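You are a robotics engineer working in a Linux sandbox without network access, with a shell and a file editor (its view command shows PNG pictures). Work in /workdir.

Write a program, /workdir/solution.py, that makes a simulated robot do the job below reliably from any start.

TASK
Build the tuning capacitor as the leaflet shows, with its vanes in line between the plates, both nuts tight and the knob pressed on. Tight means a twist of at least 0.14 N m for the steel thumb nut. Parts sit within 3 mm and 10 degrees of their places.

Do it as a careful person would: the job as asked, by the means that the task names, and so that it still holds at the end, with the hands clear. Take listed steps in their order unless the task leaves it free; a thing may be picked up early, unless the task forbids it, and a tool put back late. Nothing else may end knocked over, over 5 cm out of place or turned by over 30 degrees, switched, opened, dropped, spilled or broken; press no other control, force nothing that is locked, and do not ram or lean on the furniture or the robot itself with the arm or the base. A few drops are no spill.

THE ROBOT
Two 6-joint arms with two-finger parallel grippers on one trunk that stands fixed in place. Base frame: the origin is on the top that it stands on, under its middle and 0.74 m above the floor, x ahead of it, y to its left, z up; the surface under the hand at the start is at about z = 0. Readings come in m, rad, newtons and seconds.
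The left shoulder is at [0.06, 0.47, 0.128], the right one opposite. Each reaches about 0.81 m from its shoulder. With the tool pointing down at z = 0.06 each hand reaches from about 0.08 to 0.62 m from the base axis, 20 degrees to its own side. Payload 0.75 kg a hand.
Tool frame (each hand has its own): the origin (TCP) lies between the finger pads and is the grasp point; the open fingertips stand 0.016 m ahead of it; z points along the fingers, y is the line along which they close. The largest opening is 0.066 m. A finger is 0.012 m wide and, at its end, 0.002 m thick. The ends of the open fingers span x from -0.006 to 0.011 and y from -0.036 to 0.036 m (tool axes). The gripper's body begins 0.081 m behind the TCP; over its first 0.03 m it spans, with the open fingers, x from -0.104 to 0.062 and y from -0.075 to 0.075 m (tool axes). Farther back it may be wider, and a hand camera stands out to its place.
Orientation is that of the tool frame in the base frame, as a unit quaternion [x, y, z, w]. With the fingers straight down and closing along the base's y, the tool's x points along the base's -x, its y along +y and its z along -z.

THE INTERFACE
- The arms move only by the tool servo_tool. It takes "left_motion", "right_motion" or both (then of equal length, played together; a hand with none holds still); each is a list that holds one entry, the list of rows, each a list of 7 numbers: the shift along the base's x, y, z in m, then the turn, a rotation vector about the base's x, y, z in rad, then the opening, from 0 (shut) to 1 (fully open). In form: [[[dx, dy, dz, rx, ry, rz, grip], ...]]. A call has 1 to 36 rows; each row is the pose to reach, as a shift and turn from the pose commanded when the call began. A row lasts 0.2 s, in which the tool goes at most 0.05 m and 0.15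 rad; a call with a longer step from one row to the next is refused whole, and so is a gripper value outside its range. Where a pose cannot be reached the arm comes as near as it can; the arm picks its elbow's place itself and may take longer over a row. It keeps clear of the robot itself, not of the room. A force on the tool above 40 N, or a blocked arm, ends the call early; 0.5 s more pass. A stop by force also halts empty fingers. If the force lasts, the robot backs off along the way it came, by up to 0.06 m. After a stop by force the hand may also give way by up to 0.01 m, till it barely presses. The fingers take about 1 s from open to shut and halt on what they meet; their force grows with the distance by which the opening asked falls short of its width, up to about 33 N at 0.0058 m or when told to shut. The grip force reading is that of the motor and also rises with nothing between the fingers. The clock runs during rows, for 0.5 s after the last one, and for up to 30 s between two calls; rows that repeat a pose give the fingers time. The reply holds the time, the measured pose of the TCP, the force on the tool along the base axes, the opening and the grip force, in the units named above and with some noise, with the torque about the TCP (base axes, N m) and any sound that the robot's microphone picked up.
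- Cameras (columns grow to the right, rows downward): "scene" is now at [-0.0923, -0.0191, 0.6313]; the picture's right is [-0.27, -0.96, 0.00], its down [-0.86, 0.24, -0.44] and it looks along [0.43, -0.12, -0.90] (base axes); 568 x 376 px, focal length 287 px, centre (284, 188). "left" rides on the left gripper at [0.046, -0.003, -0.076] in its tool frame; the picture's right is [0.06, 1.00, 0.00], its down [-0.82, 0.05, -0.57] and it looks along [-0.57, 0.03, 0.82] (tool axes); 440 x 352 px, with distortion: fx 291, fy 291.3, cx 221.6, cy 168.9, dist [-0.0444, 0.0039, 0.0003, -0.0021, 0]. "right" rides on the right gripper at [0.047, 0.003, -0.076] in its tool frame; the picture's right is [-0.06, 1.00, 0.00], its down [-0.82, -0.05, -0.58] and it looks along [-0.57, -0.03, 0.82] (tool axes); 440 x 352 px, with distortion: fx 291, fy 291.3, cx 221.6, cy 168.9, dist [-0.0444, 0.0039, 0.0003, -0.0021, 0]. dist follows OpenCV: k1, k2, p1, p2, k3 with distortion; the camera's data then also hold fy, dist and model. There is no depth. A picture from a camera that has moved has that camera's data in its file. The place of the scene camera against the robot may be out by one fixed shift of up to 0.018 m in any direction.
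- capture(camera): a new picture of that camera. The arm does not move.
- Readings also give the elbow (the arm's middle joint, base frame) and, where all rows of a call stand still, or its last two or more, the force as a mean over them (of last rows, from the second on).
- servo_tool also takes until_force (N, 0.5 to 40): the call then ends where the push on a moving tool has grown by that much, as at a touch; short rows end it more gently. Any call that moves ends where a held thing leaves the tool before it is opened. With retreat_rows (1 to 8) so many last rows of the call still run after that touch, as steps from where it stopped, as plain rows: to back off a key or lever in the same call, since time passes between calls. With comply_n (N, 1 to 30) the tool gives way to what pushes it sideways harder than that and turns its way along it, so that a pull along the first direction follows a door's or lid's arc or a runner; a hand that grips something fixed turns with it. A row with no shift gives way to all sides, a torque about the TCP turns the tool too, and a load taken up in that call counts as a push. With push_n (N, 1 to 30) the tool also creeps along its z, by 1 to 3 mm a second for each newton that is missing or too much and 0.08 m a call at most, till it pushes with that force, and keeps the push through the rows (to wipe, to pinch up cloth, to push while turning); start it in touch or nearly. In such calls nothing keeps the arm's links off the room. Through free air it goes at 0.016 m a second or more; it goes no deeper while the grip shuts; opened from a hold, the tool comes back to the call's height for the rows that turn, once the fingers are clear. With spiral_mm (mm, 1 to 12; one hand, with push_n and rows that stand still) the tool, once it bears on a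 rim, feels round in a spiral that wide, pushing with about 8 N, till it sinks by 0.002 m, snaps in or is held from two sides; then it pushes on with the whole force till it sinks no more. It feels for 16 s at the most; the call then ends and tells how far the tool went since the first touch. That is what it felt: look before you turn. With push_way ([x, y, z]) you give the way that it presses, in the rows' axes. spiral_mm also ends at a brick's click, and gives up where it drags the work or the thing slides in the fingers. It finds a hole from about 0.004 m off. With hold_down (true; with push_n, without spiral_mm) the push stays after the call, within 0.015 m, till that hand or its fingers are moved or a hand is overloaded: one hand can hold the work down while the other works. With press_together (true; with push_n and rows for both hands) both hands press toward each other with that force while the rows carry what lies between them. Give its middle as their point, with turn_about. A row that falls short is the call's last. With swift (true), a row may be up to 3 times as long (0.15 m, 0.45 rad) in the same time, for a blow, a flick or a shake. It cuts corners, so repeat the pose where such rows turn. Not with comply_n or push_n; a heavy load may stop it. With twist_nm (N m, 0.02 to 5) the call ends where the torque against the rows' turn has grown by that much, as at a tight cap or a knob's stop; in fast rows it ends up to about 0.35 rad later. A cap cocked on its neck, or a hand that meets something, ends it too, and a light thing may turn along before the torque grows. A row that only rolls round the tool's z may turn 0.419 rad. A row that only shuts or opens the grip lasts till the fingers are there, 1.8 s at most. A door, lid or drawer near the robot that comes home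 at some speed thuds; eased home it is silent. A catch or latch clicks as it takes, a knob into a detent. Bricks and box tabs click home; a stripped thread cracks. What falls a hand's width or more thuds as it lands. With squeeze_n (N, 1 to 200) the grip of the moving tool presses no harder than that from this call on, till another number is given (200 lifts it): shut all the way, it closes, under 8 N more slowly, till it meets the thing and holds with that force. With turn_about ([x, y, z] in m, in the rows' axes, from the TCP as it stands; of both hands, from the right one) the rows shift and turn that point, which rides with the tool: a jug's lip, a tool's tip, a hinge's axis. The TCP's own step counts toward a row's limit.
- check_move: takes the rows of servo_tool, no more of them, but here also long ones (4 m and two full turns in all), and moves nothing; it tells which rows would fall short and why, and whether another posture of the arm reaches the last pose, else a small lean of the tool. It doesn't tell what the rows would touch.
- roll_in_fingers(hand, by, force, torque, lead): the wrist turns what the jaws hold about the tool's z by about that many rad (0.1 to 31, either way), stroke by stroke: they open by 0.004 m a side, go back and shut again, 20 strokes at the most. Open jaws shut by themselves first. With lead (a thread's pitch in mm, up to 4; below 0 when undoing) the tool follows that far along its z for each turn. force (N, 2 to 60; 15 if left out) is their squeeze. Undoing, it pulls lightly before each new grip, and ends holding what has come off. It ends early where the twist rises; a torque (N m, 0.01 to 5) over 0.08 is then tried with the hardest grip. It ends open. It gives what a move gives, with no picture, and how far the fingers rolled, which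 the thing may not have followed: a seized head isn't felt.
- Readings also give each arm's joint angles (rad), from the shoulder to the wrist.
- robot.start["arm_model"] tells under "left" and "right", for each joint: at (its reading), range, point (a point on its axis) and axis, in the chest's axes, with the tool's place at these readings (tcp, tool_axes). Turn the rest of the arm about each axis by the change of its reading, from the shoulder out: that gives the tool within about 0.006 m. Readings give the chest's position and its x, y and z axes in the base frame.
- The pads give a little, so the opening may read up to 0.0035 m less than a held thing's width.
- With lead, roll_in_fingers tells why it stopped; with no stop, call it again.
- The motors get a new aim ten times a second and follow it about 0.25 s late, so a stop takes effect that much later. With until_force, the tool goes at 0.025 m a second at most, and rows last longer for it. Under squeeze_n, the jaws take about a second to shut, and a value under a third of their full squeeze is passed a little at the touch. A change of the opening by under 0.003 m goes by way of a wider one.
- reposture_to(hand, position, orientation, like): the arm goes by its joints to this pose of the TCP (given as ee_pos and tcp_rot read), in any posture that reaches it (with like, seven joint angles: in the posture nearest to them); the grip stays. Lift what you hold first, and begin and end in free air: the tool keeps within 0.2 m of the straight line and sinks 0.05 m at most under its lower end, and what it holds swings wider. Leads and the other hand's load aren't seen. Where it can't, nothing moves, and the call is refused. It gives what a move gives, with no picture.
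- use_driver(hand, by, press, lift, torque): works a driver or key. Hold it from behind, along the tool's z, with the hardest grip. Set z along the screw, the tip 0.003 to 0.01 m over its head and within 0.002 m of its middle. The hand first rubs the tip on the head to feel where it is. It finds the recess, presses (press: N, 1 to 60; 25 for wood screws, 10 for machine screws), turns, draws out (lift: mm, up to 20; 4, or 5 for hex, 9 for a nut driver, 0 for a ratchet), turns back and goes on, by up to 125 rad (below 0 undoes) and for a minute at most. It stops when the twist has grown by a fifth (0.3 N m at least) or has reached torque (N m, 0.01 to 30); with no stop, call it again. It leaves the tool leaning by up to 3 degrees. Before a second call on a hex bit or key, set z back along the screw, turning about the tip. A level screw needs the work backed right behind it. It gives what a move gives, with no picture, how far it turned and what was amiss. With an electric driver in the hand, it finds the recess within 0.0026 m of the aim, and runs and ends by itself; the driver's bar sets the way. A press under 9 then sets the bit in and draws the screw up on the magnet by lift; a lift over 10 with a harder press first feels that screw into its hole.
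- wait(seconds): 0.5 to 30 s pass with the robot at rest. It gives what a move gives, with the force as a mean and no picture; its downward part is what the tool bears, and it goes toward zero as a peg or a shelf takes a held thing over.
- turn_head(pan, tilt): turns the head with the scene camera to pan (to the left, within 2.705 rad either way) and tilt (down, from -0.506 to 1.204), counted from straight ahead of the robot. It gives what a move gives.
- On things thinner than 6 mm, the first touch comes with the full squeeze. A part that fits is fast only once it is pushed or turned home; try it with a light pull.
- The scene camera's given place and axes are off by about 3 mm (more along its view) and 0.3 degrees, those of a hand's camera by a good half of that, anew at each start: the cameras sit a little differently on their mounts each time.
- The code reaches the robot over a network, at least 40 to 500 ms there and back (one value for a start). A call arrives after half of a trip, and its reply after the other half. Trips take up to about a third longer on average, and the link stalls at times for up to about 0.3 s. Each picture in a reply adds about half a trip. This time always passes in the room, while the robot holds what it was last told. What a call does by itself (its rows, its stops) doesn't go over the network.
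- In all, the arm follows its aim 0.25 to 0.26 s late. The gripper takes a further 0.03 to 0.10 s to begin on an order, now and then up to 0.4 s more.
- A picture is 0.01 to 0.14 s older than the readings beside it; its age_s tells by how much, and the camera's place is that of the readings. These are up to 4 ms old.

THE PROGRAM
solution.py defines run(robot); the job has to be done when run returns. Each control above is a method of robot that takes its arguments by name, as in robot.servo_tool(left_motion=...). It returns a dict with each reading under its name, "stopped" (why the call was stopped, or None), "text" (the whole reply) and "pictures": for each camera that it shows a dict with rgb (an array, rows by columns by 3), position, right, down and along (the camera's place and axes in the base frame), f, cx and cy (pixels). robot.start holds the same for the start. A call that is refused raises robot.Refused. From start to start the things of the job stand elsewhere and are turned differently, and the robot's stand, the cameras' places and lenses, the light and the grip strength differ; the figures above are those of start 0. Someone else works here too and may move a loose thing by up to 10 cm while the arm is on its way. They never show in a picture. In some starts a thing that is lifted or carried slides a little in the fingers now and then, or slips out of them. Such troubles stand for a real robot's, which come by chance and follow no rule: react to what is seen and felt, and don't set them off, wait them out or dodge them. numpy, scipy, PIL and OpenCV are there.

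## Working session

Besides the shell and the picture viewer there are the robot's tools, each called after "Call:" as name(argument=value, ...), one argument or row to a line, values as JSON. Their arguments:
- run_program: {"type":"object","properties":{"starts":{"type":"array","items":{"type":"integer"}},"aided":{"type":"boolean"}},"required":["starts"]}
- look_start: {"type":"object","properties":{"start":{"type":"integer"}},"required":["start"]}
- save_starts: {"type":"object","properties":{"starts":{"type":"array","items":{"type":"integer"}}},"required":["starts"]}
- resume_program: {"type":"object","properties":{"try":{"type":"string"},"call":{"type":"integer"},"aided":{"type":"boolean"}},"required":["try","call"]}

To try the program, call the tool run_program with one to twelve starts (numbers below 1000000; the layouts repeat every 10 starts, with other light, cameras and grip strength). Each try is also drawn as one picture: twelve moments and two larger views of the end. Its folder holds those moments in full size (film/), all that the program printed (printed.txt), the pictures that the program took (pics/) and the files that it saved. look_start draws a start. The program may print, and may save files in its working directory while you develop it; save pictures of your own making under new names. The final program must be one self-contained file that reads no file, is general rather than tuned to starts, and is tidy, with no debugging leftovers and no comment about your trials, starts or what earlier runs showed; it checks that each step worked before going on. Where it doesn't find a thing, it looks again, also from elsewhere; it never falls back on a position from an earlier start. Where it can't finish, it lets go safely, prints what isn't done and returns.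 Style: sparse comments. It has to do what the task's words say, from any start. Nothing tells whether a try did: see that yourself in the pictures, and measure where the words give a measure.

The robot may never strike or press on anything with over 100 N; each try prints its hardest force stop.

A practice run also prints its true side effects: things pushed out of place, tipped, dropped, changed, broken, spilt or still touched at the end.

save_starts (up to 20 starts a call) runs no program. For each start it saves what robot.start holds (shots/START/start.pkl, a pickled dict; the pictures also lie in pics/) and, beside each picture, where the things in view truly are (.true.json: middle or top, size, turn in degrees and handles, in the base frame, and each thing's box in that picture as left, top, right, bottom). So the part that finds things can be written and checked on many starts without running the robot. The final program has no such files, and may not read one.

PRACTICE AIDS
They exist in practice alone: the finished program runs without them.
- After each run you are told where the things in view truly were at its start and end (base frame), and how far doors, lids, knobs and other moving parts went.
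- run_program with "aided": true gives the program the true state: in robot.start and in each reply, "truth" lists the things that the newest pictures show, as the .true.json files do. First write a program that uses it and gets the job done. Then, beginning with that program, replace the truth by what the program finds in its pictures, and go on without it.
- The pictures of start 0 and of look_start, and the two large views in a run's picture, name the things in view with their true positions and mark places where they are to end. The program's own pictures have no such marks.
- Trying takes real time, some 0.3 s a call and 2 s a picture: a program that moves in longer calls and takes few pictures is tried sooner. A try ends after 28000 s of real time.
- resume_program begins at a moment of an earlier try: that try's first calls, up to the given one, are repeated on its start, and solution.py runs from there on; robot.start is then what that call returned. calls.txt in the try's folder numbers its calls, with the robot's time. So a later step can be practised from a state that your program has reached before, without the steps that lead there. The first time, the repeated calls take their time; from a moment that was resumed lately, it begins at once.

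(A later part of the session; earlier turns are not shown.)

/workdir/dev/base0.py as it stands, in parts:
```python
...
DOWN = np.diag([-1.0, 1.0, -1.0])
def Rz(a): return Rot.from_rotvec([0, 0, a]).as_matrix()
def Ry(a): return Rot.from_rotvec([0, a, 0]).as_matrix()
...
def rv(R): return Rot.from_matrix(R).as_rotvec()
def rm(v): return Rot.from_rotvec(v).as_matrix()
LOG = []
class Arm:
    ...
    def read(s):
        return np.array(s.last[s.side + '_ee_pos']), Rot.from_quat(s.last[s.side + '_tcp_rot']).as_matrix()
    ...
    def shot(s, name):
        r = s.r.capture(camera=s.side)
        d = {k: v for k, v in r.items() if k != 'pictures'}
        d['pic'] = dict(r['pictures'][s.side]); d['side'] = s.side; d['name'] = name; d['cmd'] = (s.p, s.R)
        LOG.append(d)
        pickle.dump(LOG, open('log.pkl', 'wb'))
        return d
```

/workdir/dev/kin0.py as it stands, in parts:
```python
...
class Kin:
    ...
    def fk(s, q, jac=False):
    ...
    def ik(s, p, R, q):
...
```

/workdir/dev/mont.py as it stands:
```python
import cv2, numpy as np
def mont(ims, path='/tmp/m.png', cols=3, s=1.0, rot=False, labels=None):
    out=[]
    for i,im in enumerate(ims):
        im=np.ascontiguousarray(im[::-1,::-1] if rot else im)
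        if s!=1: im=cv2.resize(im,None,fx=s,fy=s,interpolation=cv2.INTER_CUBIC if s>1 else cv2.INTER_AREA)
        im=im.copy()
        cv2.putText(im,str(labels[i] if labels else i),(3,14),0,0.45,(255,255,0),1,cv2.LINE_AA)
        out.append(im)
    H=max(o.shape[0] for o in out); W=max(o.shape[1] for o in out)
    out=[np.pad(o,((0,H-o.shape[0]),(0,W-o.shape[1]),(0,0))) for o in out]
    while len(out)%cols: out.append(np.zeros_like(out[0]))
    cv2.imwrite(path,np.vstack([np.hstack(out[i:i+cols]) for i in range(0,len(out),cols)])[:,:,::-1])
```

```bash
cd /workdir; python3 - <<'EOF'
exec(open('dev/base0.py').read()); exec(open('dev/kin0.py').read())
np.set_printoptions(precision=3,suppress=True,linewidth=170)
st=pickle.load(open('shots/0/start.pkl','rb'))
L=pickle.load(open('runs/003_start0/log.pkl','rb'))
print(L[0].keys(), L[0]['pic'].keys())
K={s:Kin(st,s) for s in ['left','right']}
for s in K:
  for x,y in [(.178,-.064),(.205,-.008),(.205,-.12),(.1,.144),(.34,.144),(.32,-.064),(.095,.006),(.4,-.036),(0,-.282),(-.037,-.294),(-.02,-.124),(-.03,.1)]:
    o=[]
    for z in [.02,.15,.2]:
      q=K[s].ik(np.array([x,y,z]),DOWN,K[s].q0); o.append(None if q is None else q.round(2)[[0,1,2,4,5]])
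    print(s,x,y,*o)
print(K['left'].lim.T)
for i in range(4):
  st=pickle.load(open(f'shots/{i}/start.pkl','rb'))
  for s in K:
    p,R=Kin(st,s).fk(Kin(st,s).q0); pic=st['pictures'][s]; C=np.c_[pic['right'],pic['down'],pic['along']]
    print(s,R.T@(pic['position']-p)*1e3, np.degrees(rv(R.T@C)),pic['f'],pic['cx'],pic['cy'],pic['dist'], (Kin(st,s).fk(K[s].q0)[0]-K[s].p0)*1e3)
EOF
```

```text
dict_keys(['stopped', 'text', 'taken', 'truth', 'pic', 'side', 'name', 'cmd']) dict_keys(['position', 'right', 'down', 'along', 'f', 'cx', 'cy', 'fy', 'dist', 'model', 'age_s', 'rgb'])
left 0.178 -0.064 [1.35 0.8  1.03 1.32 1.35] [1.35 0.76 0.65 1.73 1.35] None
left 0.205 -0.008 [1.28 0.62 1.35 1.17 1.27] [1.28 0.52 1.09 1.54 1.28] [1.28 0.53 0.9  1.71 1.28]
left 0.205 -0.12 None None None
left 0.1 0.144 [1.45 0.14 2.14 0.86 1.45] [ 1.45 -0.07  1.91  1.3   1.45] [ 1.45 -0.1   1.78  1.46  1.45]
left 0.34 0.144 [0.86 0.41 1.71 1.01 0.86] [0.86 0.26 1.49 1.39 0.86] [0.86 0.24 1.35 1.55 0.86]
left 0.32 -0.064 [1.12 1.1  0.45 1.6  1.12] None None
left 0.095 0.006 [1.5  0.52 1.54 1.09 1.49] [1.5  0.38 1.3  1.46 1.49] [1.5  0.38 1.15 1.62 1.49]
left 0.4 -0.036 None None None
left 0 -0.282 None None None
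left -0.037 -0.294 None None None
left -0.02 -0.124 None None None
left -0.03 0.1 [1.81 0.28 1.93 0.93 1.81] [1.81 0.1  1.71 1.33 1.81] [1.81 0.07 1.57 1.49 1.81]
right 0.178 -0.064 [1.29 0.4  1.75 1.   1.29] [1.29 0.24 1.52 1.38 1.29] [1.29 0.22 1.38 1.54 1.29]
right 0.205 -0.008 [1.27 0.57 1.44 1.13 1.27] [1.27 0.45 1.19 1.5  1.27] [1.27 0.46 1.02 1.67 1.27]
right 0.205 -0.12 [1.18 0.28 1.94 0.93 1.18] [1.18 0.09 1.72 1.33 1.18] [1.18 0.07 1.58 1.49 1.18]
right 0.1 0.144 None None None
right 0.34 0.144 None None None
right 0.32 -0.064 [1.   0.57 1.45 1.13 1.  ] [1.   0.45 1.2  1.49 1.  ] [1.   0.45 1.03 1.66 1.  ]
right 0.095 0.006 [1.5  0.55 1.48 1.11 1.5 ] [1.5  0.43 1.23 1.48 1.5 ] [1.5  0.43 1.07 1.65 1.5 ]
right 0.4 -0.036 [0.91 0.82 0.99 1.34 0.91] [0.91 0.8  0.59 1.76 0.91] None
right 0 -0.282 [ 1.88 -0.24  2.6   0.78  1.88] [ 1.88 -0.51  2.31  1.34  1.88] [ 1.88 -0.54  2.16  1.51  1.88]
right -0.037 -0.294 [ 2.07 -0.23  2.59  0.78  2.07] [ 2.07 -0.5   2.3   1.33  2.07] [ 2.07 -0.52  2.15  1.51  2.07]
right -0.02 -0.124 [1.8  0.21 2.04 0.89 1.8 ] [1.8  0.02 1.81 1.31 1.8 ] [ 1.8  -0.01  1.68  1.47  1.8 ]
right -0.03 0.1 [1.73 0.95 0.73 1.46 1.73] None None
[[-3.054 -1.815  0.035 -3.054 -1.833 -3.054]
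 [ 3.054  1.222  3.107  3.054  2.199  3.054]]
left [ 46.337  -3.283 -75.619] [-28.071 -26.453  83.58 ] 291.0 221.6 168.9 [-0.044  0.004  0.    -0.002  0.   ] [0. 0. 0.]
right [ 46.486   3.341 -75.831] [-26.862 -28.542  90.161] 291.0 221.6 168.9 [-0.044  0.004  0.    -0.002  0.   ] [0. 0. 0.]
left [ 46.985  -2.475 -75.842] [-28.075 -26.371  83.643] 291.0 221.6 168.9 [-0.044  0.004  0.    -0.002  0.   ] [ 0.266  0.121 -0.214]
right [ 46.288   2.868 -76.24 ] [-26.858 -28.446  90.232] 291.0 221.6 168.9 [-0.044  0.004  0.    -0.002  0.   ] [ 0.202  0.172 -0.281]
left [ 47.108  -3.227 -75.597] [-28.035 -26.336  83.588] 291.0 221.6 168.9 [-0.044  0.004  0.    -0.002  0.   ] [ 0.171  0.093 -0.006]
right [ 46.465   3.304 -76.002] [-26.839 -28.415  90.187] 291.0 221.6 168.9 [-0.044  0.004  0.    -0.002  0.   ] [ 0.141  0.184 -0.064]
left [ 46.059  -2.965 -75.439] [-28.142 -26.46   83.621] 291.0 221.6 168.9 [-0.044  0.004  0.    -0.002  0.   ] [ 0.144  0.013 -0.02 ]
right [ 46.823   2.58  -75.956] [-26.925 -28.532  90.21 ] 291.0 221.6 168.9 [-0.044  0.004  0.    -0.002  0.   ] [ 0.053  0.222 -0.099]
```

```bash
cd /workdir; cat > dev/exp1.py <<'EOF'
MOV = []
def run(robot):
    T0 = time.time()
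    A = {s: Arm(robot, s) for s in ['left', 'right']}
    K = {s: Kin(robot.start, s) for s in A}
    rng = np.random.default_rng(1)
    def go(s, p, R=None, g=None, hold=1, name=None):
        a = A[s]
        R = a.R if R is None else R
        q = K[s].ik(np.array(p, float), R, K[s].q0)
        if q is None or q[2] < 0.5: print('skip', p); return
        r = a.go(p, R, g, hold=hold)
        d = {k: v for k, v in r.items() if k not in ('pictures', 'text', 'truth')}
        d['cmd'] = (a.p, a.R); d['side'] = s
        MOV.append(d)
        if name:
            a.shot(name)['mov'] = d
    go('left', [0.3, 0.3, 0.25], DOWN)
    go('right', [0.22, -0.2, 0.22], DOWN)
    def look(s, yaw, back, z, tilt=0.0, c=(0.195, -0.064), name='base'):
        R = Rz(yaw) @ Ry(-tilt) @ DOWN
        go(s, [c[0] - back * np.cos(yaw), c[1] - back * np.sin(yaw), z], R, name=name)
    for yaw, back, z, tilt in [(0, .04, .19, 0), (0, .06, .16, 0), (.6, .05, .16, 0), (1.2, .06, .16, 0), (1.57, .06, .16, 0), (1.57, .11, .16, 0), (1.57, .14, .12, .3), (1.57, .13, .17, .2), (2.1, .06, .16, 0), (2.7, .06, .16, 0), (3.14, .08, .16, 0), (2.4, .02, .2, 0), (1.57, .02, .2, 0), (0.8, .02, .2, 0), (0, .03, .2, 0), (-.5, .04, .18, 0)]:
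        look('right', yaw, back, z, tilt)
    c = np.array([0.16, -0.09, 0.16])
    go('right', c, Rz(0.5) @ DOWN, name='small')
    for d in [(2,0,0),(4,0,0),(8,0,0),(10,0,0),(4,0,0),(-4,0,0),(-6,0,0),(0,4,0),(0,8,0),(0,10,0),(0,0,0),(0,-8,0),(0,0,8),(0,0,14),(0,0,16),(0,0,0),(0,0,-12),(0,0,-14)]:
        go('right', c + np.array(d) * 1e-3, name='small')
    for k in range(40):
        go('right', c + rng.normal(size=3) * 0.007, rm(rng.normal(size=3) * 0.02) @ Rz(0.5) @ DOWN, hold=k % 3)
    go('right', [0.22, -0.2, 0.2], DOWN)
    for g in [0.7, 0.35, 0.2, 0.0, 1.0]:
        go('right', [0.22, -0.2, 0.2], DOWN, g, hold=6, name='grip')
    go('right', [0.25, -0.33, 0.25], DOWN)
    go('left', [0.22, 0.05, 0.2], Rz(-0.8) @ DOWN)
    for yaw, back, z, tilt in [(-1.57, .1, .17, 0), (-1.57, .06, .16, 0), (-1.57, .04, .16, 0), (-1.0, .06, .16, 0), (-.5, .06, .16, 0), (0, .05, .16, .1), (-1.57, .14, .12, .3), (-1.57, .13, .17, .2), (-2.1, .07, .16, 0), (-2.6, .08, .16, 0)]:
        look('left', yaw, back, z, tilt)
    c = np.array([0.2, 0.0, 0.16])
    go('left', c, Rz(-1.57) @ DOWN, name='small')
    for d in [(8,0,0),(10,0,0),(-6,0,0),(-8,0,0),(0,8,0),(0,-8,0),(0,0,16),(0,0,-12)]:
        go('left', c + np.array(d) * 1e-3, name='small')
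    for k in range(40):
        go('left', c + rng.normal(size=3) * 0.007, rm(rng.normal(size=3) * 0.02) @ Rz(-1.57) @ DOWN, hold=k % 3)
    for g in [0.65, 0.2, 0.0, 1.0]:
        go('left', [0.2, 0.05, 0.17], None, g, hold=6, name='grip')
    go('left', [0.18, 0.19, 0.09], None, name='plate')
    go('left', [0.18, 0.19, 0.05], None, name='plate')
    go('left', [0.15, 0.144, 0.12], DOWN, name='plate')
    pickle.dump((dict(robot.start, pictures=None), LOG, MOV), open('log.pkl', 'wb'))
    print('real', T0, time.time())
EOF
cat dev/base0.py dev/kin0.py dev/exp1.py | sed -e "s/^        print(s.side, 'cmd'.*$//" -e "s/^        pickle.dump(LOG.*$//" > solution.py
```

```text
(no output)
```

Call:
run_program(
  starts=[0,1,3,6],
)

```text
start 0: the program ran to its end; ended at 237 s after 217 calls; force stops 0; side effects: none; picture: runs/004_start0/film.png
truly, at the start (base frame, m): square shaft middle [0.329, -0.192, 0.068], turned -90.0 degrees; fixed plate middle [0.099, 0.144, 0.02], turned -90.0 degrees; brass sleeve middle [0.373, -0.145, 0.016], turned 88.0 degrees; brass sleeve middle [0.197, -0.206, 0.016], turned 6.0 degrees; fixed plate middle [0.179, 0.144, 0.02], turned -90.0 degrees; brass sleeve middle [0.238, 0.047, 0.016], turned -110.0 degrees; brass sleeve middle [0.04, -0.229, 0.007], turned -177.0 degrees; fixed plate middle [0.259, 0.144, 0.02], turned -90.0 degrees; brass sleeve middle [0.291, 0.027, 0.016], turned 149.0 degrees; brass sleeve middle [0.131, -0.217, 0.016], turned -119.0 degrees; fixed plate middle [0.339, 0.144, 0.02], turned -90.0 degrees; brass sleeve middle [0.23, -0.394, 0.007], turned -46.0 degrees; brass sleeve middle [-0.002, -0.282, 0.007], turned -113.0 degrees; copper vane middle [0.109, -0.302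, 0.017], turned -90.0 degrees; copper vane middle [0.197, -0.302, 0.017], turned -90.0 degrees; copper vane middle [0.285, -0.302, 0.017], turned -90.0 degrees
truly, at the end (base frame, m): square shaft middle [0.329, -0.192, 0.068], turned -90.0 degrees; fixed plate middle [0.099, 0.144, 0.02], turned -90.0 degrees; brass sleeve middle [0.373, -0.145, 0.016], turned 88.0 degrees; brass sleeve middle [0.197, -0.206, 0.016], turned 6.0 degrees; fixed plate middle [0.179, 0.144, 0.02], turned -90.0 degrees; brass sleeve middle [0.238, 0.047, 0.016], turned -110.0 degrees; brass sleeve middle [0.04, -0.229, 0.007], turned -177.0 degrees; fixed plate middle [0.259, 0.144, 0.02], turned -90.0 degrees; brass sleeve middle [0.291, 0.027, 0.016], turned 149.0 degrees; brass sleeve middle [0.131, -0.217, 0.016], turned -119.0 degrees; fixed plate middle [0.339, 0.144, 0.02], turned -90.0 degrees; brass sleeve middle [0.23, -0.394, 0.007], turned -46.0 degrees; brass sleeve middle [-0.002, -0.282, 0.007], turned -113.0 degrees; copper vane middle [0.109, -0.302, 0.017], turned -90.0 degrees; copper vane middle [0.197, -0.302, 0.017], turned -90.0 degrees; copper vane middle [0.285, -0.302, 0.017], turned -90.0 degrees
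real 1797962064.0799134 1797962375.152648

start 1: the program ran to its end; ended at 279 s after 217 calls; force stops 0; side effects: none; picture: runs/004_start1/film.png
truly, at the start (base frame, m): square shaft middle [0.329, -0.192, 0.068], turned -90.0 degrees; fixed plate middle [0.099, 0.144, 0.02], turned -90.0 degrees; brass sleeve middle [0.305, -0.232, 0.016], turned -112.0 degrees; brass sleeve middle [0.244, -0.384, 0.007], turned 177.0 degrees; fixed plate middle [0.179, 0.144, 0.02], turned -90.0 degrees; brass sleeve middle [0.039, -0.293, 0.007], turned 155.0 degrees; brass sleeve middle [0.103, -0.233, 0.016], turned 119.0 degrees; fixed plate middle [0.259, 0.144, 0.02], turned -90.0 degrees; brass sleeve middle [0.121, -0.196, 0.016], turned -170.0 degrees; brass sleeve middle [0.07, -0.19, 0.016], turned -59.0 degrees; fixed plate middle [0.339, 0.144, 0.02], turned -90.0 degrees; brass sleeve middle [0.394, -0.326, 0.006], turned -83.0 degrees; brass sleeve middle [0.36, -0.163, 0.016], turned 39.0 degrees; copper vane middle [0.109, -0.302, 0.017], turned -90.0 degrees; copper vane middle [0.197, -0.302, 0.017], turned -90.0 degrees; copper vane middle [0.285, -0.302, 0.017], turned -90.0 degrees
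truly, at the end (base frame, m): square shaft middle [0.329, -0.192, 0.068], turned -90.0 degrees; fixed plate middle [0.099, 0.144, 0.02], turned -90.0 degrees; brass sleeve middle [0.305, -0.232, 0.016], turned -112.0 degrees; brass sleeve middle [0.244, -0.384, 0.007], turned 177.0 degrees; fixed plate middle [0.179, 0.144, 0.02], turned -90.0 degrees; brass sleeve middle [0.039, -0.293, 0.007], turned 155.0 degrees; brass sleeve middle [0.103, -0.233, 0.016], turned 119.0 degrees; fixed plate middle [0.259, 0.144, 0.02], turned -90.0 degrees; brass sleeve middle [0.121, -0.196, 0.016], turned -170.0 degrees; brass sleeve middle [0.07, -0.19, 0.016], turned -59.0 degrees; fixed plate middle [0.339, 0.144, 0.02], turned -90.0 degrees; brass sleeve middle [0.394, -0.326, 0.006], turned -83.0 degrees; copper vane middle [0.109, -0.302, 0.017], turned -90.0 degrees; copper vane middle [0.197, -0.302, 0.017], turned -90.0 degrees; copper vane middle [0.285, -0.302, 0.017], turned -90.0 degrees; white end plate middle [0.322, -0.064, 0.022], turned -90.0 degrees
real 1797962064.0628428 1797962397.4424617

start 3: the program ran to its end; ended at 230 s after 217 calls; force stops 0; side effects: none; picture: runs/004_start3/film.png
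truly, at the start (base frame, m): square shaft middle [0.329, -0.192, 0.068], turned -90.0 degrees; fixed plate middle [0.099, 0.144, 0.02], turned -90.0 degrees; brass sleeve middle [0.171, 0.042, 0.016], turned -89.0 degrees; brass sleeve middle [0.237, -0.384, 0.007], turned -133.0 degrees; fixed plate middle [0.179, 0.144, 0.02], turned -90.0 degrees; brass sleeve middle [-0.031, 0.1, 0.007], turned -94.0 degrees; brass sleeve middle [0.372, -0.155, 0.016], turned 138.0 degrees; fixed plate middle [0.259, 0.144, 0.02], turned -90.0 degrees; brass sleeve middle [0.325, -0.221, 0.016], turned -3.0 degrees; brass sleeve middle [0.108, -0.211, 0.016], turned -135.0 degrees; fixed plate middle [0.339, 0.144, 0.02], turned -90.0 degrees; brass sleeve middle [0.016, -0.182, 0.007], turned -66.0 degrees; brass sleeve middle [0.378, -0.249, 0.016], turned 103.0 degrees; copper vane middle [0.109, -0.302, 0.017], turned -90.0 degrees; copper vane middle [0.197, -0.302, 0.017], turned -90.0 degrees; copper vane middle [0.285, -0.302, 0.017], turned -90.0 degrees
truly, at the end (base frame, m): square shaft middle [0.329, -0.192, 0.068], turned -90.0 degrees; fixed plate middle [0.099, 0.144, 0.02], turned -90.0 degrees; brass sleeve middle [0.171, 0.042, 0.016], turned -89.0 degrees; brass sleeve middle [0.237, -0.384, 0.007], turned -133.0 degrees; fixed plate middle [0.179, 0.144, 0.02], turned -90.0 degrees; brass sleeve middle [-0.031, 0.1, 0.007], turned -94.0 degrees; brass sleeve middle [0.372, -0.155, 0.016], turned 138.0 degrees; fixed plate middle [0.259, 0.144, 0.02], turned -90.0 degrees; brass sleeve middle [0.325, -0.221, 0.016], turned -3.0 degrees; brass sleeve middle [0.108, -0.211, 0.016], turned -135.0 degrees; fixed plate middle [0.339, 0.144, 0.02], turned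 -90.0 degrees; brass sleeve middle [0.016, -0.182, 0.007], turned -66.0 degrees; brass sleeve middle [0.378, -0.249, 0.016], turned 103.0 degrees; copper vane middle [0.109, -0.302, 0.017], turned -90.0 degrees; copper vane middle [0.197, -0.302, 0.017], turned -90.0 degrees; copper vane middle [0.285, -0.302, 0.017], turned -90.0 degrees
real 1797962066.1423898 1797962365.6513476

start 6: the program ran to its end; ended at 208 s after 217 calls; force stops 0; side effects: none; picture: runs/004_start6/film.png
truly, at the start (base frame, m): square shaft middle [0.329, -0.192, 0.068], turned -90.0 degrees; fixed plate middle [0.099, 0.144, 0.02], turned -90.0 degrees; brass sleeve middle [0.362, -0.167, 0.016], turned -97.0 degrees; brass sleeve middle [0.155, -0.195, 0.016], turned 67.0 degrees; fixed plate middle [0.179, 0.144, 0.02], turned -90.0 degrees; brass sleeve middle [0.4, -0.238, 0.007], turned -94.0 degrees; brass sleeve middle [0.277, -0.216, 0.016], turned 79.0 degrees; fixed plate middle [0.259, 0.144, 0.02], turned -90.0 degrees; brass sleeve middle [0.376, -0.321, 0.016], turned 87.0 degrees; brass sleeve middle [0.339, -0.315, 0.016], turned -54.0 degrees; fixed plate middle [0.339, 0.144, 0.02], turned -90.0 degrees; brass sleeve middle [0.094, 0.044, 0.016], turned -151.0 degrees; brass sleeve middle [0.047, -0.142, 0.007], turned 101.0 degrees; copper vane middle [0.109, -0.302, 0.017], turned -90.0 degrees; copper vane middle [0.197, -0.302, 0.017], turned -90.0 degrees; copper vane middle [0.285, -0.302, 0.017], turned -90.0 degrees
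truly, at the end (base frame, m): square shaft middle [0.329, -0.192, 0.068], turned -90.0 degrees; fixed plate middle [0.099, 0.144, 0.02], turned -90.0 degrees; fixed plate middle [0.179, 0.144, 0.02], turned -90.0 degrees; brass sleeve middle [0.4, -0.238, 0.007], turned -94.0 degrees; brass sleeve middle [0.277, -0.216, 0.016], turned 79.0 degrees; fixed plate middle [0.259, 0.144, 0.02], turned -90.0 degrees; brass sleeve middle [0.376, -0.321, 0.016], turned 87.0 degrees; brass sleeve middle [0.339, -0.315, 0.016], turned -54.0 degrees; fixed plate middle [0.339, 0.144, 0.02], turned -90.0 degrees; brass sleeve middle [0.094, 0.044, 0.016], turned -151.0 degrees; brass sleeve middle [0.047, -0.142, 0.007], turned 101.0 degrees; copper vane middle [0.109, -0.302, 0.017], turned -90.0 degrees; copper vane middle [0.197, -0.302, 0.017], turned -90.0 degrees; copper vane middle [0.285, -0.302, 0.017], turned -90.0 degrees; white end plate middle [0.322, -0.064, 0.022], turned -90.0 degrees; steel thumb nut middle [0.095, 0.006, 0.016], turned -90.0 degrees
real 1797962066.5366569 1797962358.5977094
```

```bash
cd /workdir; ls runs; tail -qn1 runs/*/printed.txt | cut -c1-100
```

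```text
002_start1
003_start0
004_start0
004_start1
004_start3
004_start6
[{'name': 'square shaft', 'centre': [0.329, -0.192, 0.068], 'size': [0.017, 0.017, 0.118], 'yaw': -9
real 1797962064.0799134 1797962375.152648
real 1797962064.0628428 1797962397.4424617
real 1797962066.1423898 1797962365.6513476
real 1797962066.5366569 1797962358.5977094
```

```bash
cd /workdir; cat > dev/an1.py <<'EOF'
exec(open('dev/base0.py').read()); exec(open('dev/kin0.py').read())
np.set_printoptions(precision=1,suppress=True,linewidth=190)
import sys
for n in [0,1,3,6]:
  st,L,M=pickle.load(open(f'runs/004_start{n}/log.pkl','rb'))
  for s in ['right','left']:
    K=Kin(st,s); rows=[]; qp=None
    for m in M:
        if m['side']!=s: continue
        q=np.array(m[s+'_joint angles'])[J]
        qc=K.ik(*m['cmd'],q)
        if qp is not None: rows.append(np.r_[(q-qp)*1e3,(qc-q)*1e3,m[s+'_wrist_force'],m[s+'_torque']])
        qp=q
    r=np.array(rows)
    if n==0 and s=='right':
        for x in r[16:50]: print(x[:6].round(0),x[6:12],x[12:15])
    out=[]
    for j in range(6):
        a=r[r[:,j]>2.5,6+j]; b=r[r[:,j]<-2.5,6+j]
        out.append('%.1f/%.1f(%.1f)'%((np.median(a)-np.median(b))/2,(np.median(a)+np.median(b))/2,(a.std()+b.std())/2) if len(a) and len(b) else '-')
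    print(n,s,out)
EOF
python3 dev/an1.py
```

```text
[  -32.  -108.   245.    14.  -125. -1033.] [ -5.7 -17.4  -1.8   2.6  -3.8  -4.7] [ 2.8 15.8  3. ]
[-5.  0.  0.  0.  0. -4.] [ -5.6 -15.7  -4.1   2.6  -3.2  -5.7] [ 2.5 14.5  1.9]
[-3. -2.  1.  0. -2. -5.] [ -7.5 -12.   -7.3   2.6  -0.6  -5.6] [ 2.8 13.1  2.8]
[-11.   0.   0.   0.   0.  -9.] [ -6.3  -8.5 -12.    2.6   0.6  -6.3] [-0.2  2.6 -2.9]
[-7.  0.  0.  0.  0. -7.] [ -4.2  -6.7 -14.4   2.6   1.2  -4.2] [ 0.2  4.5 -0.1]
[ 9. -1.  0.  0.  0.  9.] [  1.5 -11.   -7.3   2.6  -0.6   1.4] [2.3 7.3 0.4]
[21.  0.  4.  0. -2. 19.] [  0.1 -17.6  -2.5   2.6  -0.9   2.1] [ 4.8 15.1  2.5]
[ 5. -2.  2.  0.  0.  6.] [  0.1 -17.2  -2.4   2.6  -1.4   1.1] [ 3.2 12.8  1.6]
[-7.  0. -9.  0.  0. -6.] [ -5.2   0.2 -16.7   2.6   4.5  -5.2] [-2.3 -9.1 -6.4]
[  0.   0. -14.  -1.   2.   0.] [ -2.6  12.8 -19.7   3.6   7.   -2.6] [ -3.2 -14.8  -5.4]
[ 0.  5. -9.  0.  2.  0.] [ -1.4  14.1 -19.3   3.6   7.2  -1.4] [ -2.8 -14.5  -4.8]
[ 0.  0. 25.  0. -2. -1.] [ -7.7 -17.4  -1.8   3.6  -1.8  -6.7] [ 2.8 16.4  2.3]
[ -7. -24.  31.   0.  -5.  -6.] [ -6.  -18.3   0.2   3.6  -4.8  -6. ] [ 3.2 14.7  2.5]
[  0.   0. -28.   0.  21.   0.] [ -0.7   1.9 -25.6   3.6   7.8  -0.7] [-2.1 -7.7 -6.3]
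[  0.  -2. -17.   0.  17.   0.] [ -0.7   0.7 -24.7   3.6  10.   -0.7] [-2.3 -7.7 -7.2]
[ 2.  0. -6.  0.  9.  0.] [ -2.7  -0.2 -24.1   3.6   7.4  -0.7] [-0.8 -5.8 -7.3]
[  0.   0.  25.   0. -44.   0.] [-2.7  8.6 -6.8  3.6  0.2 -0.7] [2.3 6.7 5.2]
[  0.   0.  28.   0. -33.   0.] [-2.7 17.  -5.1  3.6 -4.8 -0.8] [2.3 3.8 5.1]
[ 0.  2.  3.  0. -7.  0.] [-2.7 16.5 -3.4  3.6 -4.2 -0.8] [0.8 3.9 6.1]
[ -2.  28. -73.  10.  77. -10.] [ -8.2  16.9 -24.1   4.2  14.2  -8.8] [ -5.1 -12.8  -4.1]
[ 11.   0.  28.  -5. -39.  12.] [ -1.  -16.8  -7.6   0.6   6.9  -3.3] [ 4.4 15.8  3.2]
[  1. -18.  40.  -2. -26.  18.] [ -2.6 -16.2  -4.3   4.3   1.   -5.6] [ 4.7 13.9  1.7]
[ -8.  -2.  -3.  24.  23. -41.] [ -4.4  -3.6 -26.8   0.5  16.6  -4. ] [-3.1 -3.9 -7.4]
[ 35. -41.  47. -17.  -4.  49.] [-1.1 -9.4 -8.4 -4.  -1.1  5.1] [ 4.  15.4  3.4]
[-86.   0.   0.  16. -45. -91.] [ -8.5   8.1 -25.6   3.4  -0.1 -11.7] [-2.9 -2.4 -2.8]
[ 59.   0.   0. -46.  19.  90.] [  0.9  -5.1 -21.8  -0.3  17.1   4.5] [ 2.3 10.3 -0.5]
[-14.   0. -11.  23.   4. -20.] [ -2.4  18.  -34.8   1.8  20.2  -1.6] [ -3.7 -11.1  -5. ]
[ -5.  55. -91.   7.  55.  -5.] [ -4.7  19.2 -28.9   3.5  15.4  -5.3] [ -4.9 -14.3  -6.3]
[  0. -24.  49. -30. -27.   0.] [ -1.5 -17.4 -10.9  -1.1  10.3   0.2] [ 4.  14.2  2.2]
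[ 5. 16. -3. 16.  0. 11.] [  2.4  18.  -31.5   5.9  10.9  -2.9] [ -1.2 -11.7  -1.9]
[ -6.   5.  -2.  28. -30. -23.] [ -5.8  14.5 -15.5   5.2   4.7  -3.6] [-2.1 -3.3  2.8]
[ 24.   0.   0. -21.   7.  57.] [  1.9 -13.7 -22.9  -2.2  12.6   1. ] [ 0.5 -2.  -6.9]
[  2. -16.  -2. -30.  19.   4.] [ -3.  -17.5  -7.   -0.9   7.3  -6.3] [ 1.6  7.7 -3.3]
[-32.  11. -15.  39.   0. -77.] [ -3.   17.2 -19.7   0.3   3.   -2.1] [ -5.2 -13.4  -4. ]
0 right ['2.0/-2.9(4.4)', '15.5/1.2(7.4)', '10.1/-13.6(7.9)', '1.9/0.8(7.0)', '4.7/4.0(10.0)', '3.3/-2.0(6.3)']
0 left ['1.9/7.1(3.3)', '18.6/-11.7(10.5)', '7.8/13.3(11.7)', '2.8/-21.9(6.7)', '5.5/-25.9(10.2)', '3.1/7.7(6.1)']
1 right ['3.2/-4.9(4.7)', '13.7/-2.4(7.0)', '8.8/-6.8(6.9)', '2.8/8.6(8.3)', '4.4/0.7(8.4)', '2.4/-7.7(6.0)']
1 left ['2.0/10.0(3.4)', '18.4/-12.3(11.1)', '8.4/13.3(13.2)', '2.6/-23.1(6.5)', '4.8/-26.9(12.8)', '3.1/10.7(6.7)']
3 right ['2.9/-2.9(3.8)', '16.1/-4.6(7.8)', '7.0/-12.8(6.2)', '2.8/2.4(6.3)', '4.4/4.6(7.5)', '2.2/-4.3(5.2)']
3 left ['2.1/4.0(2.4)', '19.6/-11.3(8.6)', '7.9/-9.9(8.5)', '2.4/-4.0(5.3)', '2.0/6.5(7.6)', '2.6/3.3(3.3)']
6 right ['2.8/-2.3(3.5)', '18.1/-6.4(7.2)', '8.3/-13.6(6.6)', '2.9/2.7(6.0)', '3.3/5.2(6.8)', '3.4/-1.9(4.6)']
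6 left ['1.6/3.2(2.7)', '19.7/-12.7(7.5)', '6.2/-7.7(6.3)', '2.5/-4.4(5.2)', '3.1/6.3(6.1)', '1.9/4.0(4.6)']
```

```bash
cd /workdir; python3 - <<'EOF'
exec(open('dev/base0.py').read()); exec(open('dev/kin0.py').read()); exec(open('dev/mont.py').read())
np.set_printoptions(precision=2,suppress=True,linewidth=190)
ims=[]
for n in [0,1,3,6]:
  st,L,M=pickle.load(open(f'runs/004_start{n}/log.pkl','rb'))
  for s in ['right','left']:
    K=Kin(st,s); e=[]
    for m in M:
        if m['side']!=s: continue
        p,R=K.fk(np.array(m[s+'_joint angles'])[J]); e.append(np.r_[(p-m[s+'_ee_pos'])*1e3,1e3*rv(R@Rot.from_quat(m[s+'_tcp_rot']).as_matrix().T)])
    print(n,s,np.mean(e,0),np.std(e,0),np.abs(e).max(0))
  print([ (i,l['name'][0]) for i,l in enumerate(L)] if n==0 else '')
  ims+=[L[i]['pic']['rgb'] for i in [1,6,41,46]]
mont(ims,cols=4)
EOF
```

```text
0 right [-0.03 -0.08  0.04 -0.23  0.19 -0.04] [0.29 0.25 0.28 1.24 0.91 0.96] [0.78 0.64 0.77 3.03 3.63 2.68]
0 left [-0.08 -0.08  0.02 -0.07  0.02 -0.04] [0.29 0.22 0.34 1.34 0.97 1.07] [0.88 0.73 0.94 2.49 2.5  2.38]
[(0, 'b'), (1, 'b'), (2, 'b'), (3, 'b'), (4, 'b'), (5, 'b'), (6, 'b'), (7, 'b'), (8, 'b'), (9, 'b'), (10, 'b'), (11, 'b'), (12, 'b'), (13, 'b'), (14, 'b'), (15, 'b'), (16, 's'), (17, 's'), (18, 's'), (19, 's'), (20, 's'), (21, 's'), (22, 's'), (23, 's'), (24, 's'), (25, 's'), (26, 's'), (27, 's'), (28, 's'), (29, 's'), (30, 's'), (31, 's'), (32, 's'), (33, 's'), (34, 's'), (35, 'g'), (36, 'g'), (37, 'g'), (38, 'g'), (39, 'g'), (40, 'b'), (41, 'b'), (42, 'b'), (43, 'b'), (44, 'b'), (45, 'b'), (46, 'b'), (47, 'b'), (48, 'b'), (49, 'b'), (50, 's'), (51, 's'), (52, 's'), (53, 's'), (54, 's'), (55, 's'), (56, 's'), (57, 's'), (58, 's'), (59, 'g'), (60, 'g'), (61, 'g'), (62, 'g'), (63, 'p'), (64, 'p'), (65, 'p')]
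1 right [ 0.09  0.06 -0.21  0.06 -0.03 -0.07] [0.25 0.25 0.31 1.36 0.96 0.97] [0.67 0.57 0.88 3.39 2.52 2.64]
1 left [ 0.16  0.11 -0.19  0.1  -0.12 -0.03] [0.3  0.22 0.29 1.16 0.89 1.27] [1.05 0.64 0.79 2.43 1.88 3.52]

3 right [-0.04  0.12 -0.01 -0.1   0.04 -0.22] [0.27 0.22 0.31 1.35 0.94 1.15] [0.81 0.72 0.7  2.79 2.38 2.55]
3 left [-0.02  0.09  0.09 -0.51  0.21  0.14] [0.27 0.22 0.35 1.33 1.03 1.14] [0.76 0.62 0.85 2.93 2.9  2.61]

6 right [ 0.22 -0.06 -0.02  0.14 -0.07 -0.3 ] [0.24 0.27 0.31 1.28 1.13 1.1 ] [0.73 0.69 0.68 3.49 2.52 2.94]
6 left [ 0.11 -0.06  0.   -0.37  0.13 -0.1 ] [0.31 0.22 0.35 1.17 1.03 1.24] [0.86 0.5  0.74 3.15 2.93 2.89]
```

View /tmp/m.png

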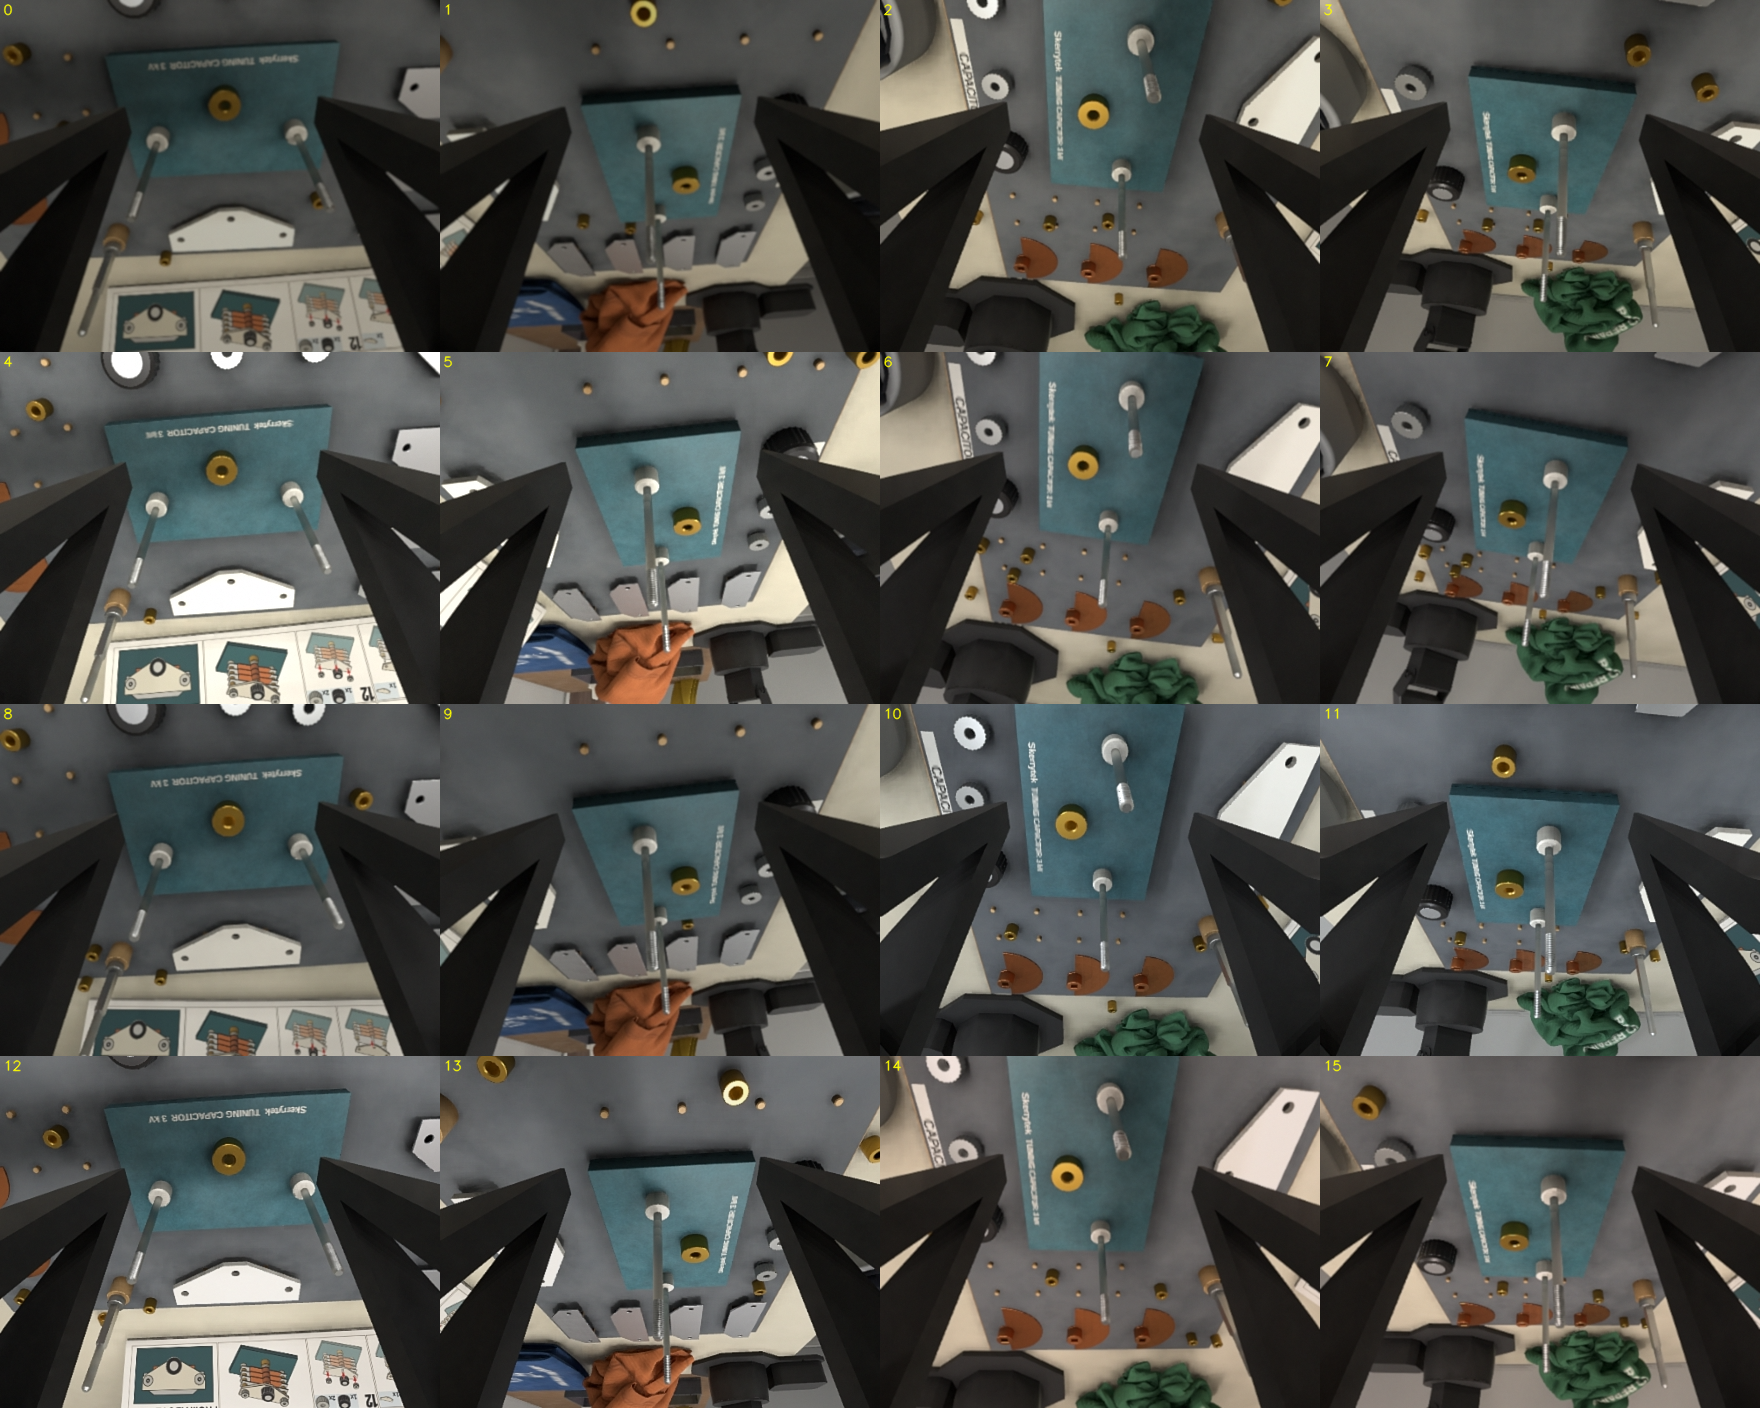

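```bash
cd /workdir; python3 - <<'EOF'
exec(open('dev/base0.py').read()); exec(open('dev/mont.py').read())
st,L,M=pickle.load(open(f'runs/004_start3/log.pkl','rb'))
a=L[41]['pic']['rgb'][0:280,130:310]; b=L[46]['pic']['rgb'][70:350,150:330]; c=L[4]['pic']['rgb'][0:280,130:310]
mont([a,b,c],s=3.3)
mont([L[i]['pic']['rgb'] for i in [35,36,37,38,59,61,63,64]],'/tmp/a.png',cols=4)
print([M[i]['right_grip_width'] for i in range(len(M)) if M[i]['side']=='right'][-8:])
EOF
```

```text
[0.0659, 0.0659, 0.0461, 0.023, 0.0127, 0.0001, 0.0658, 0.0658]
```

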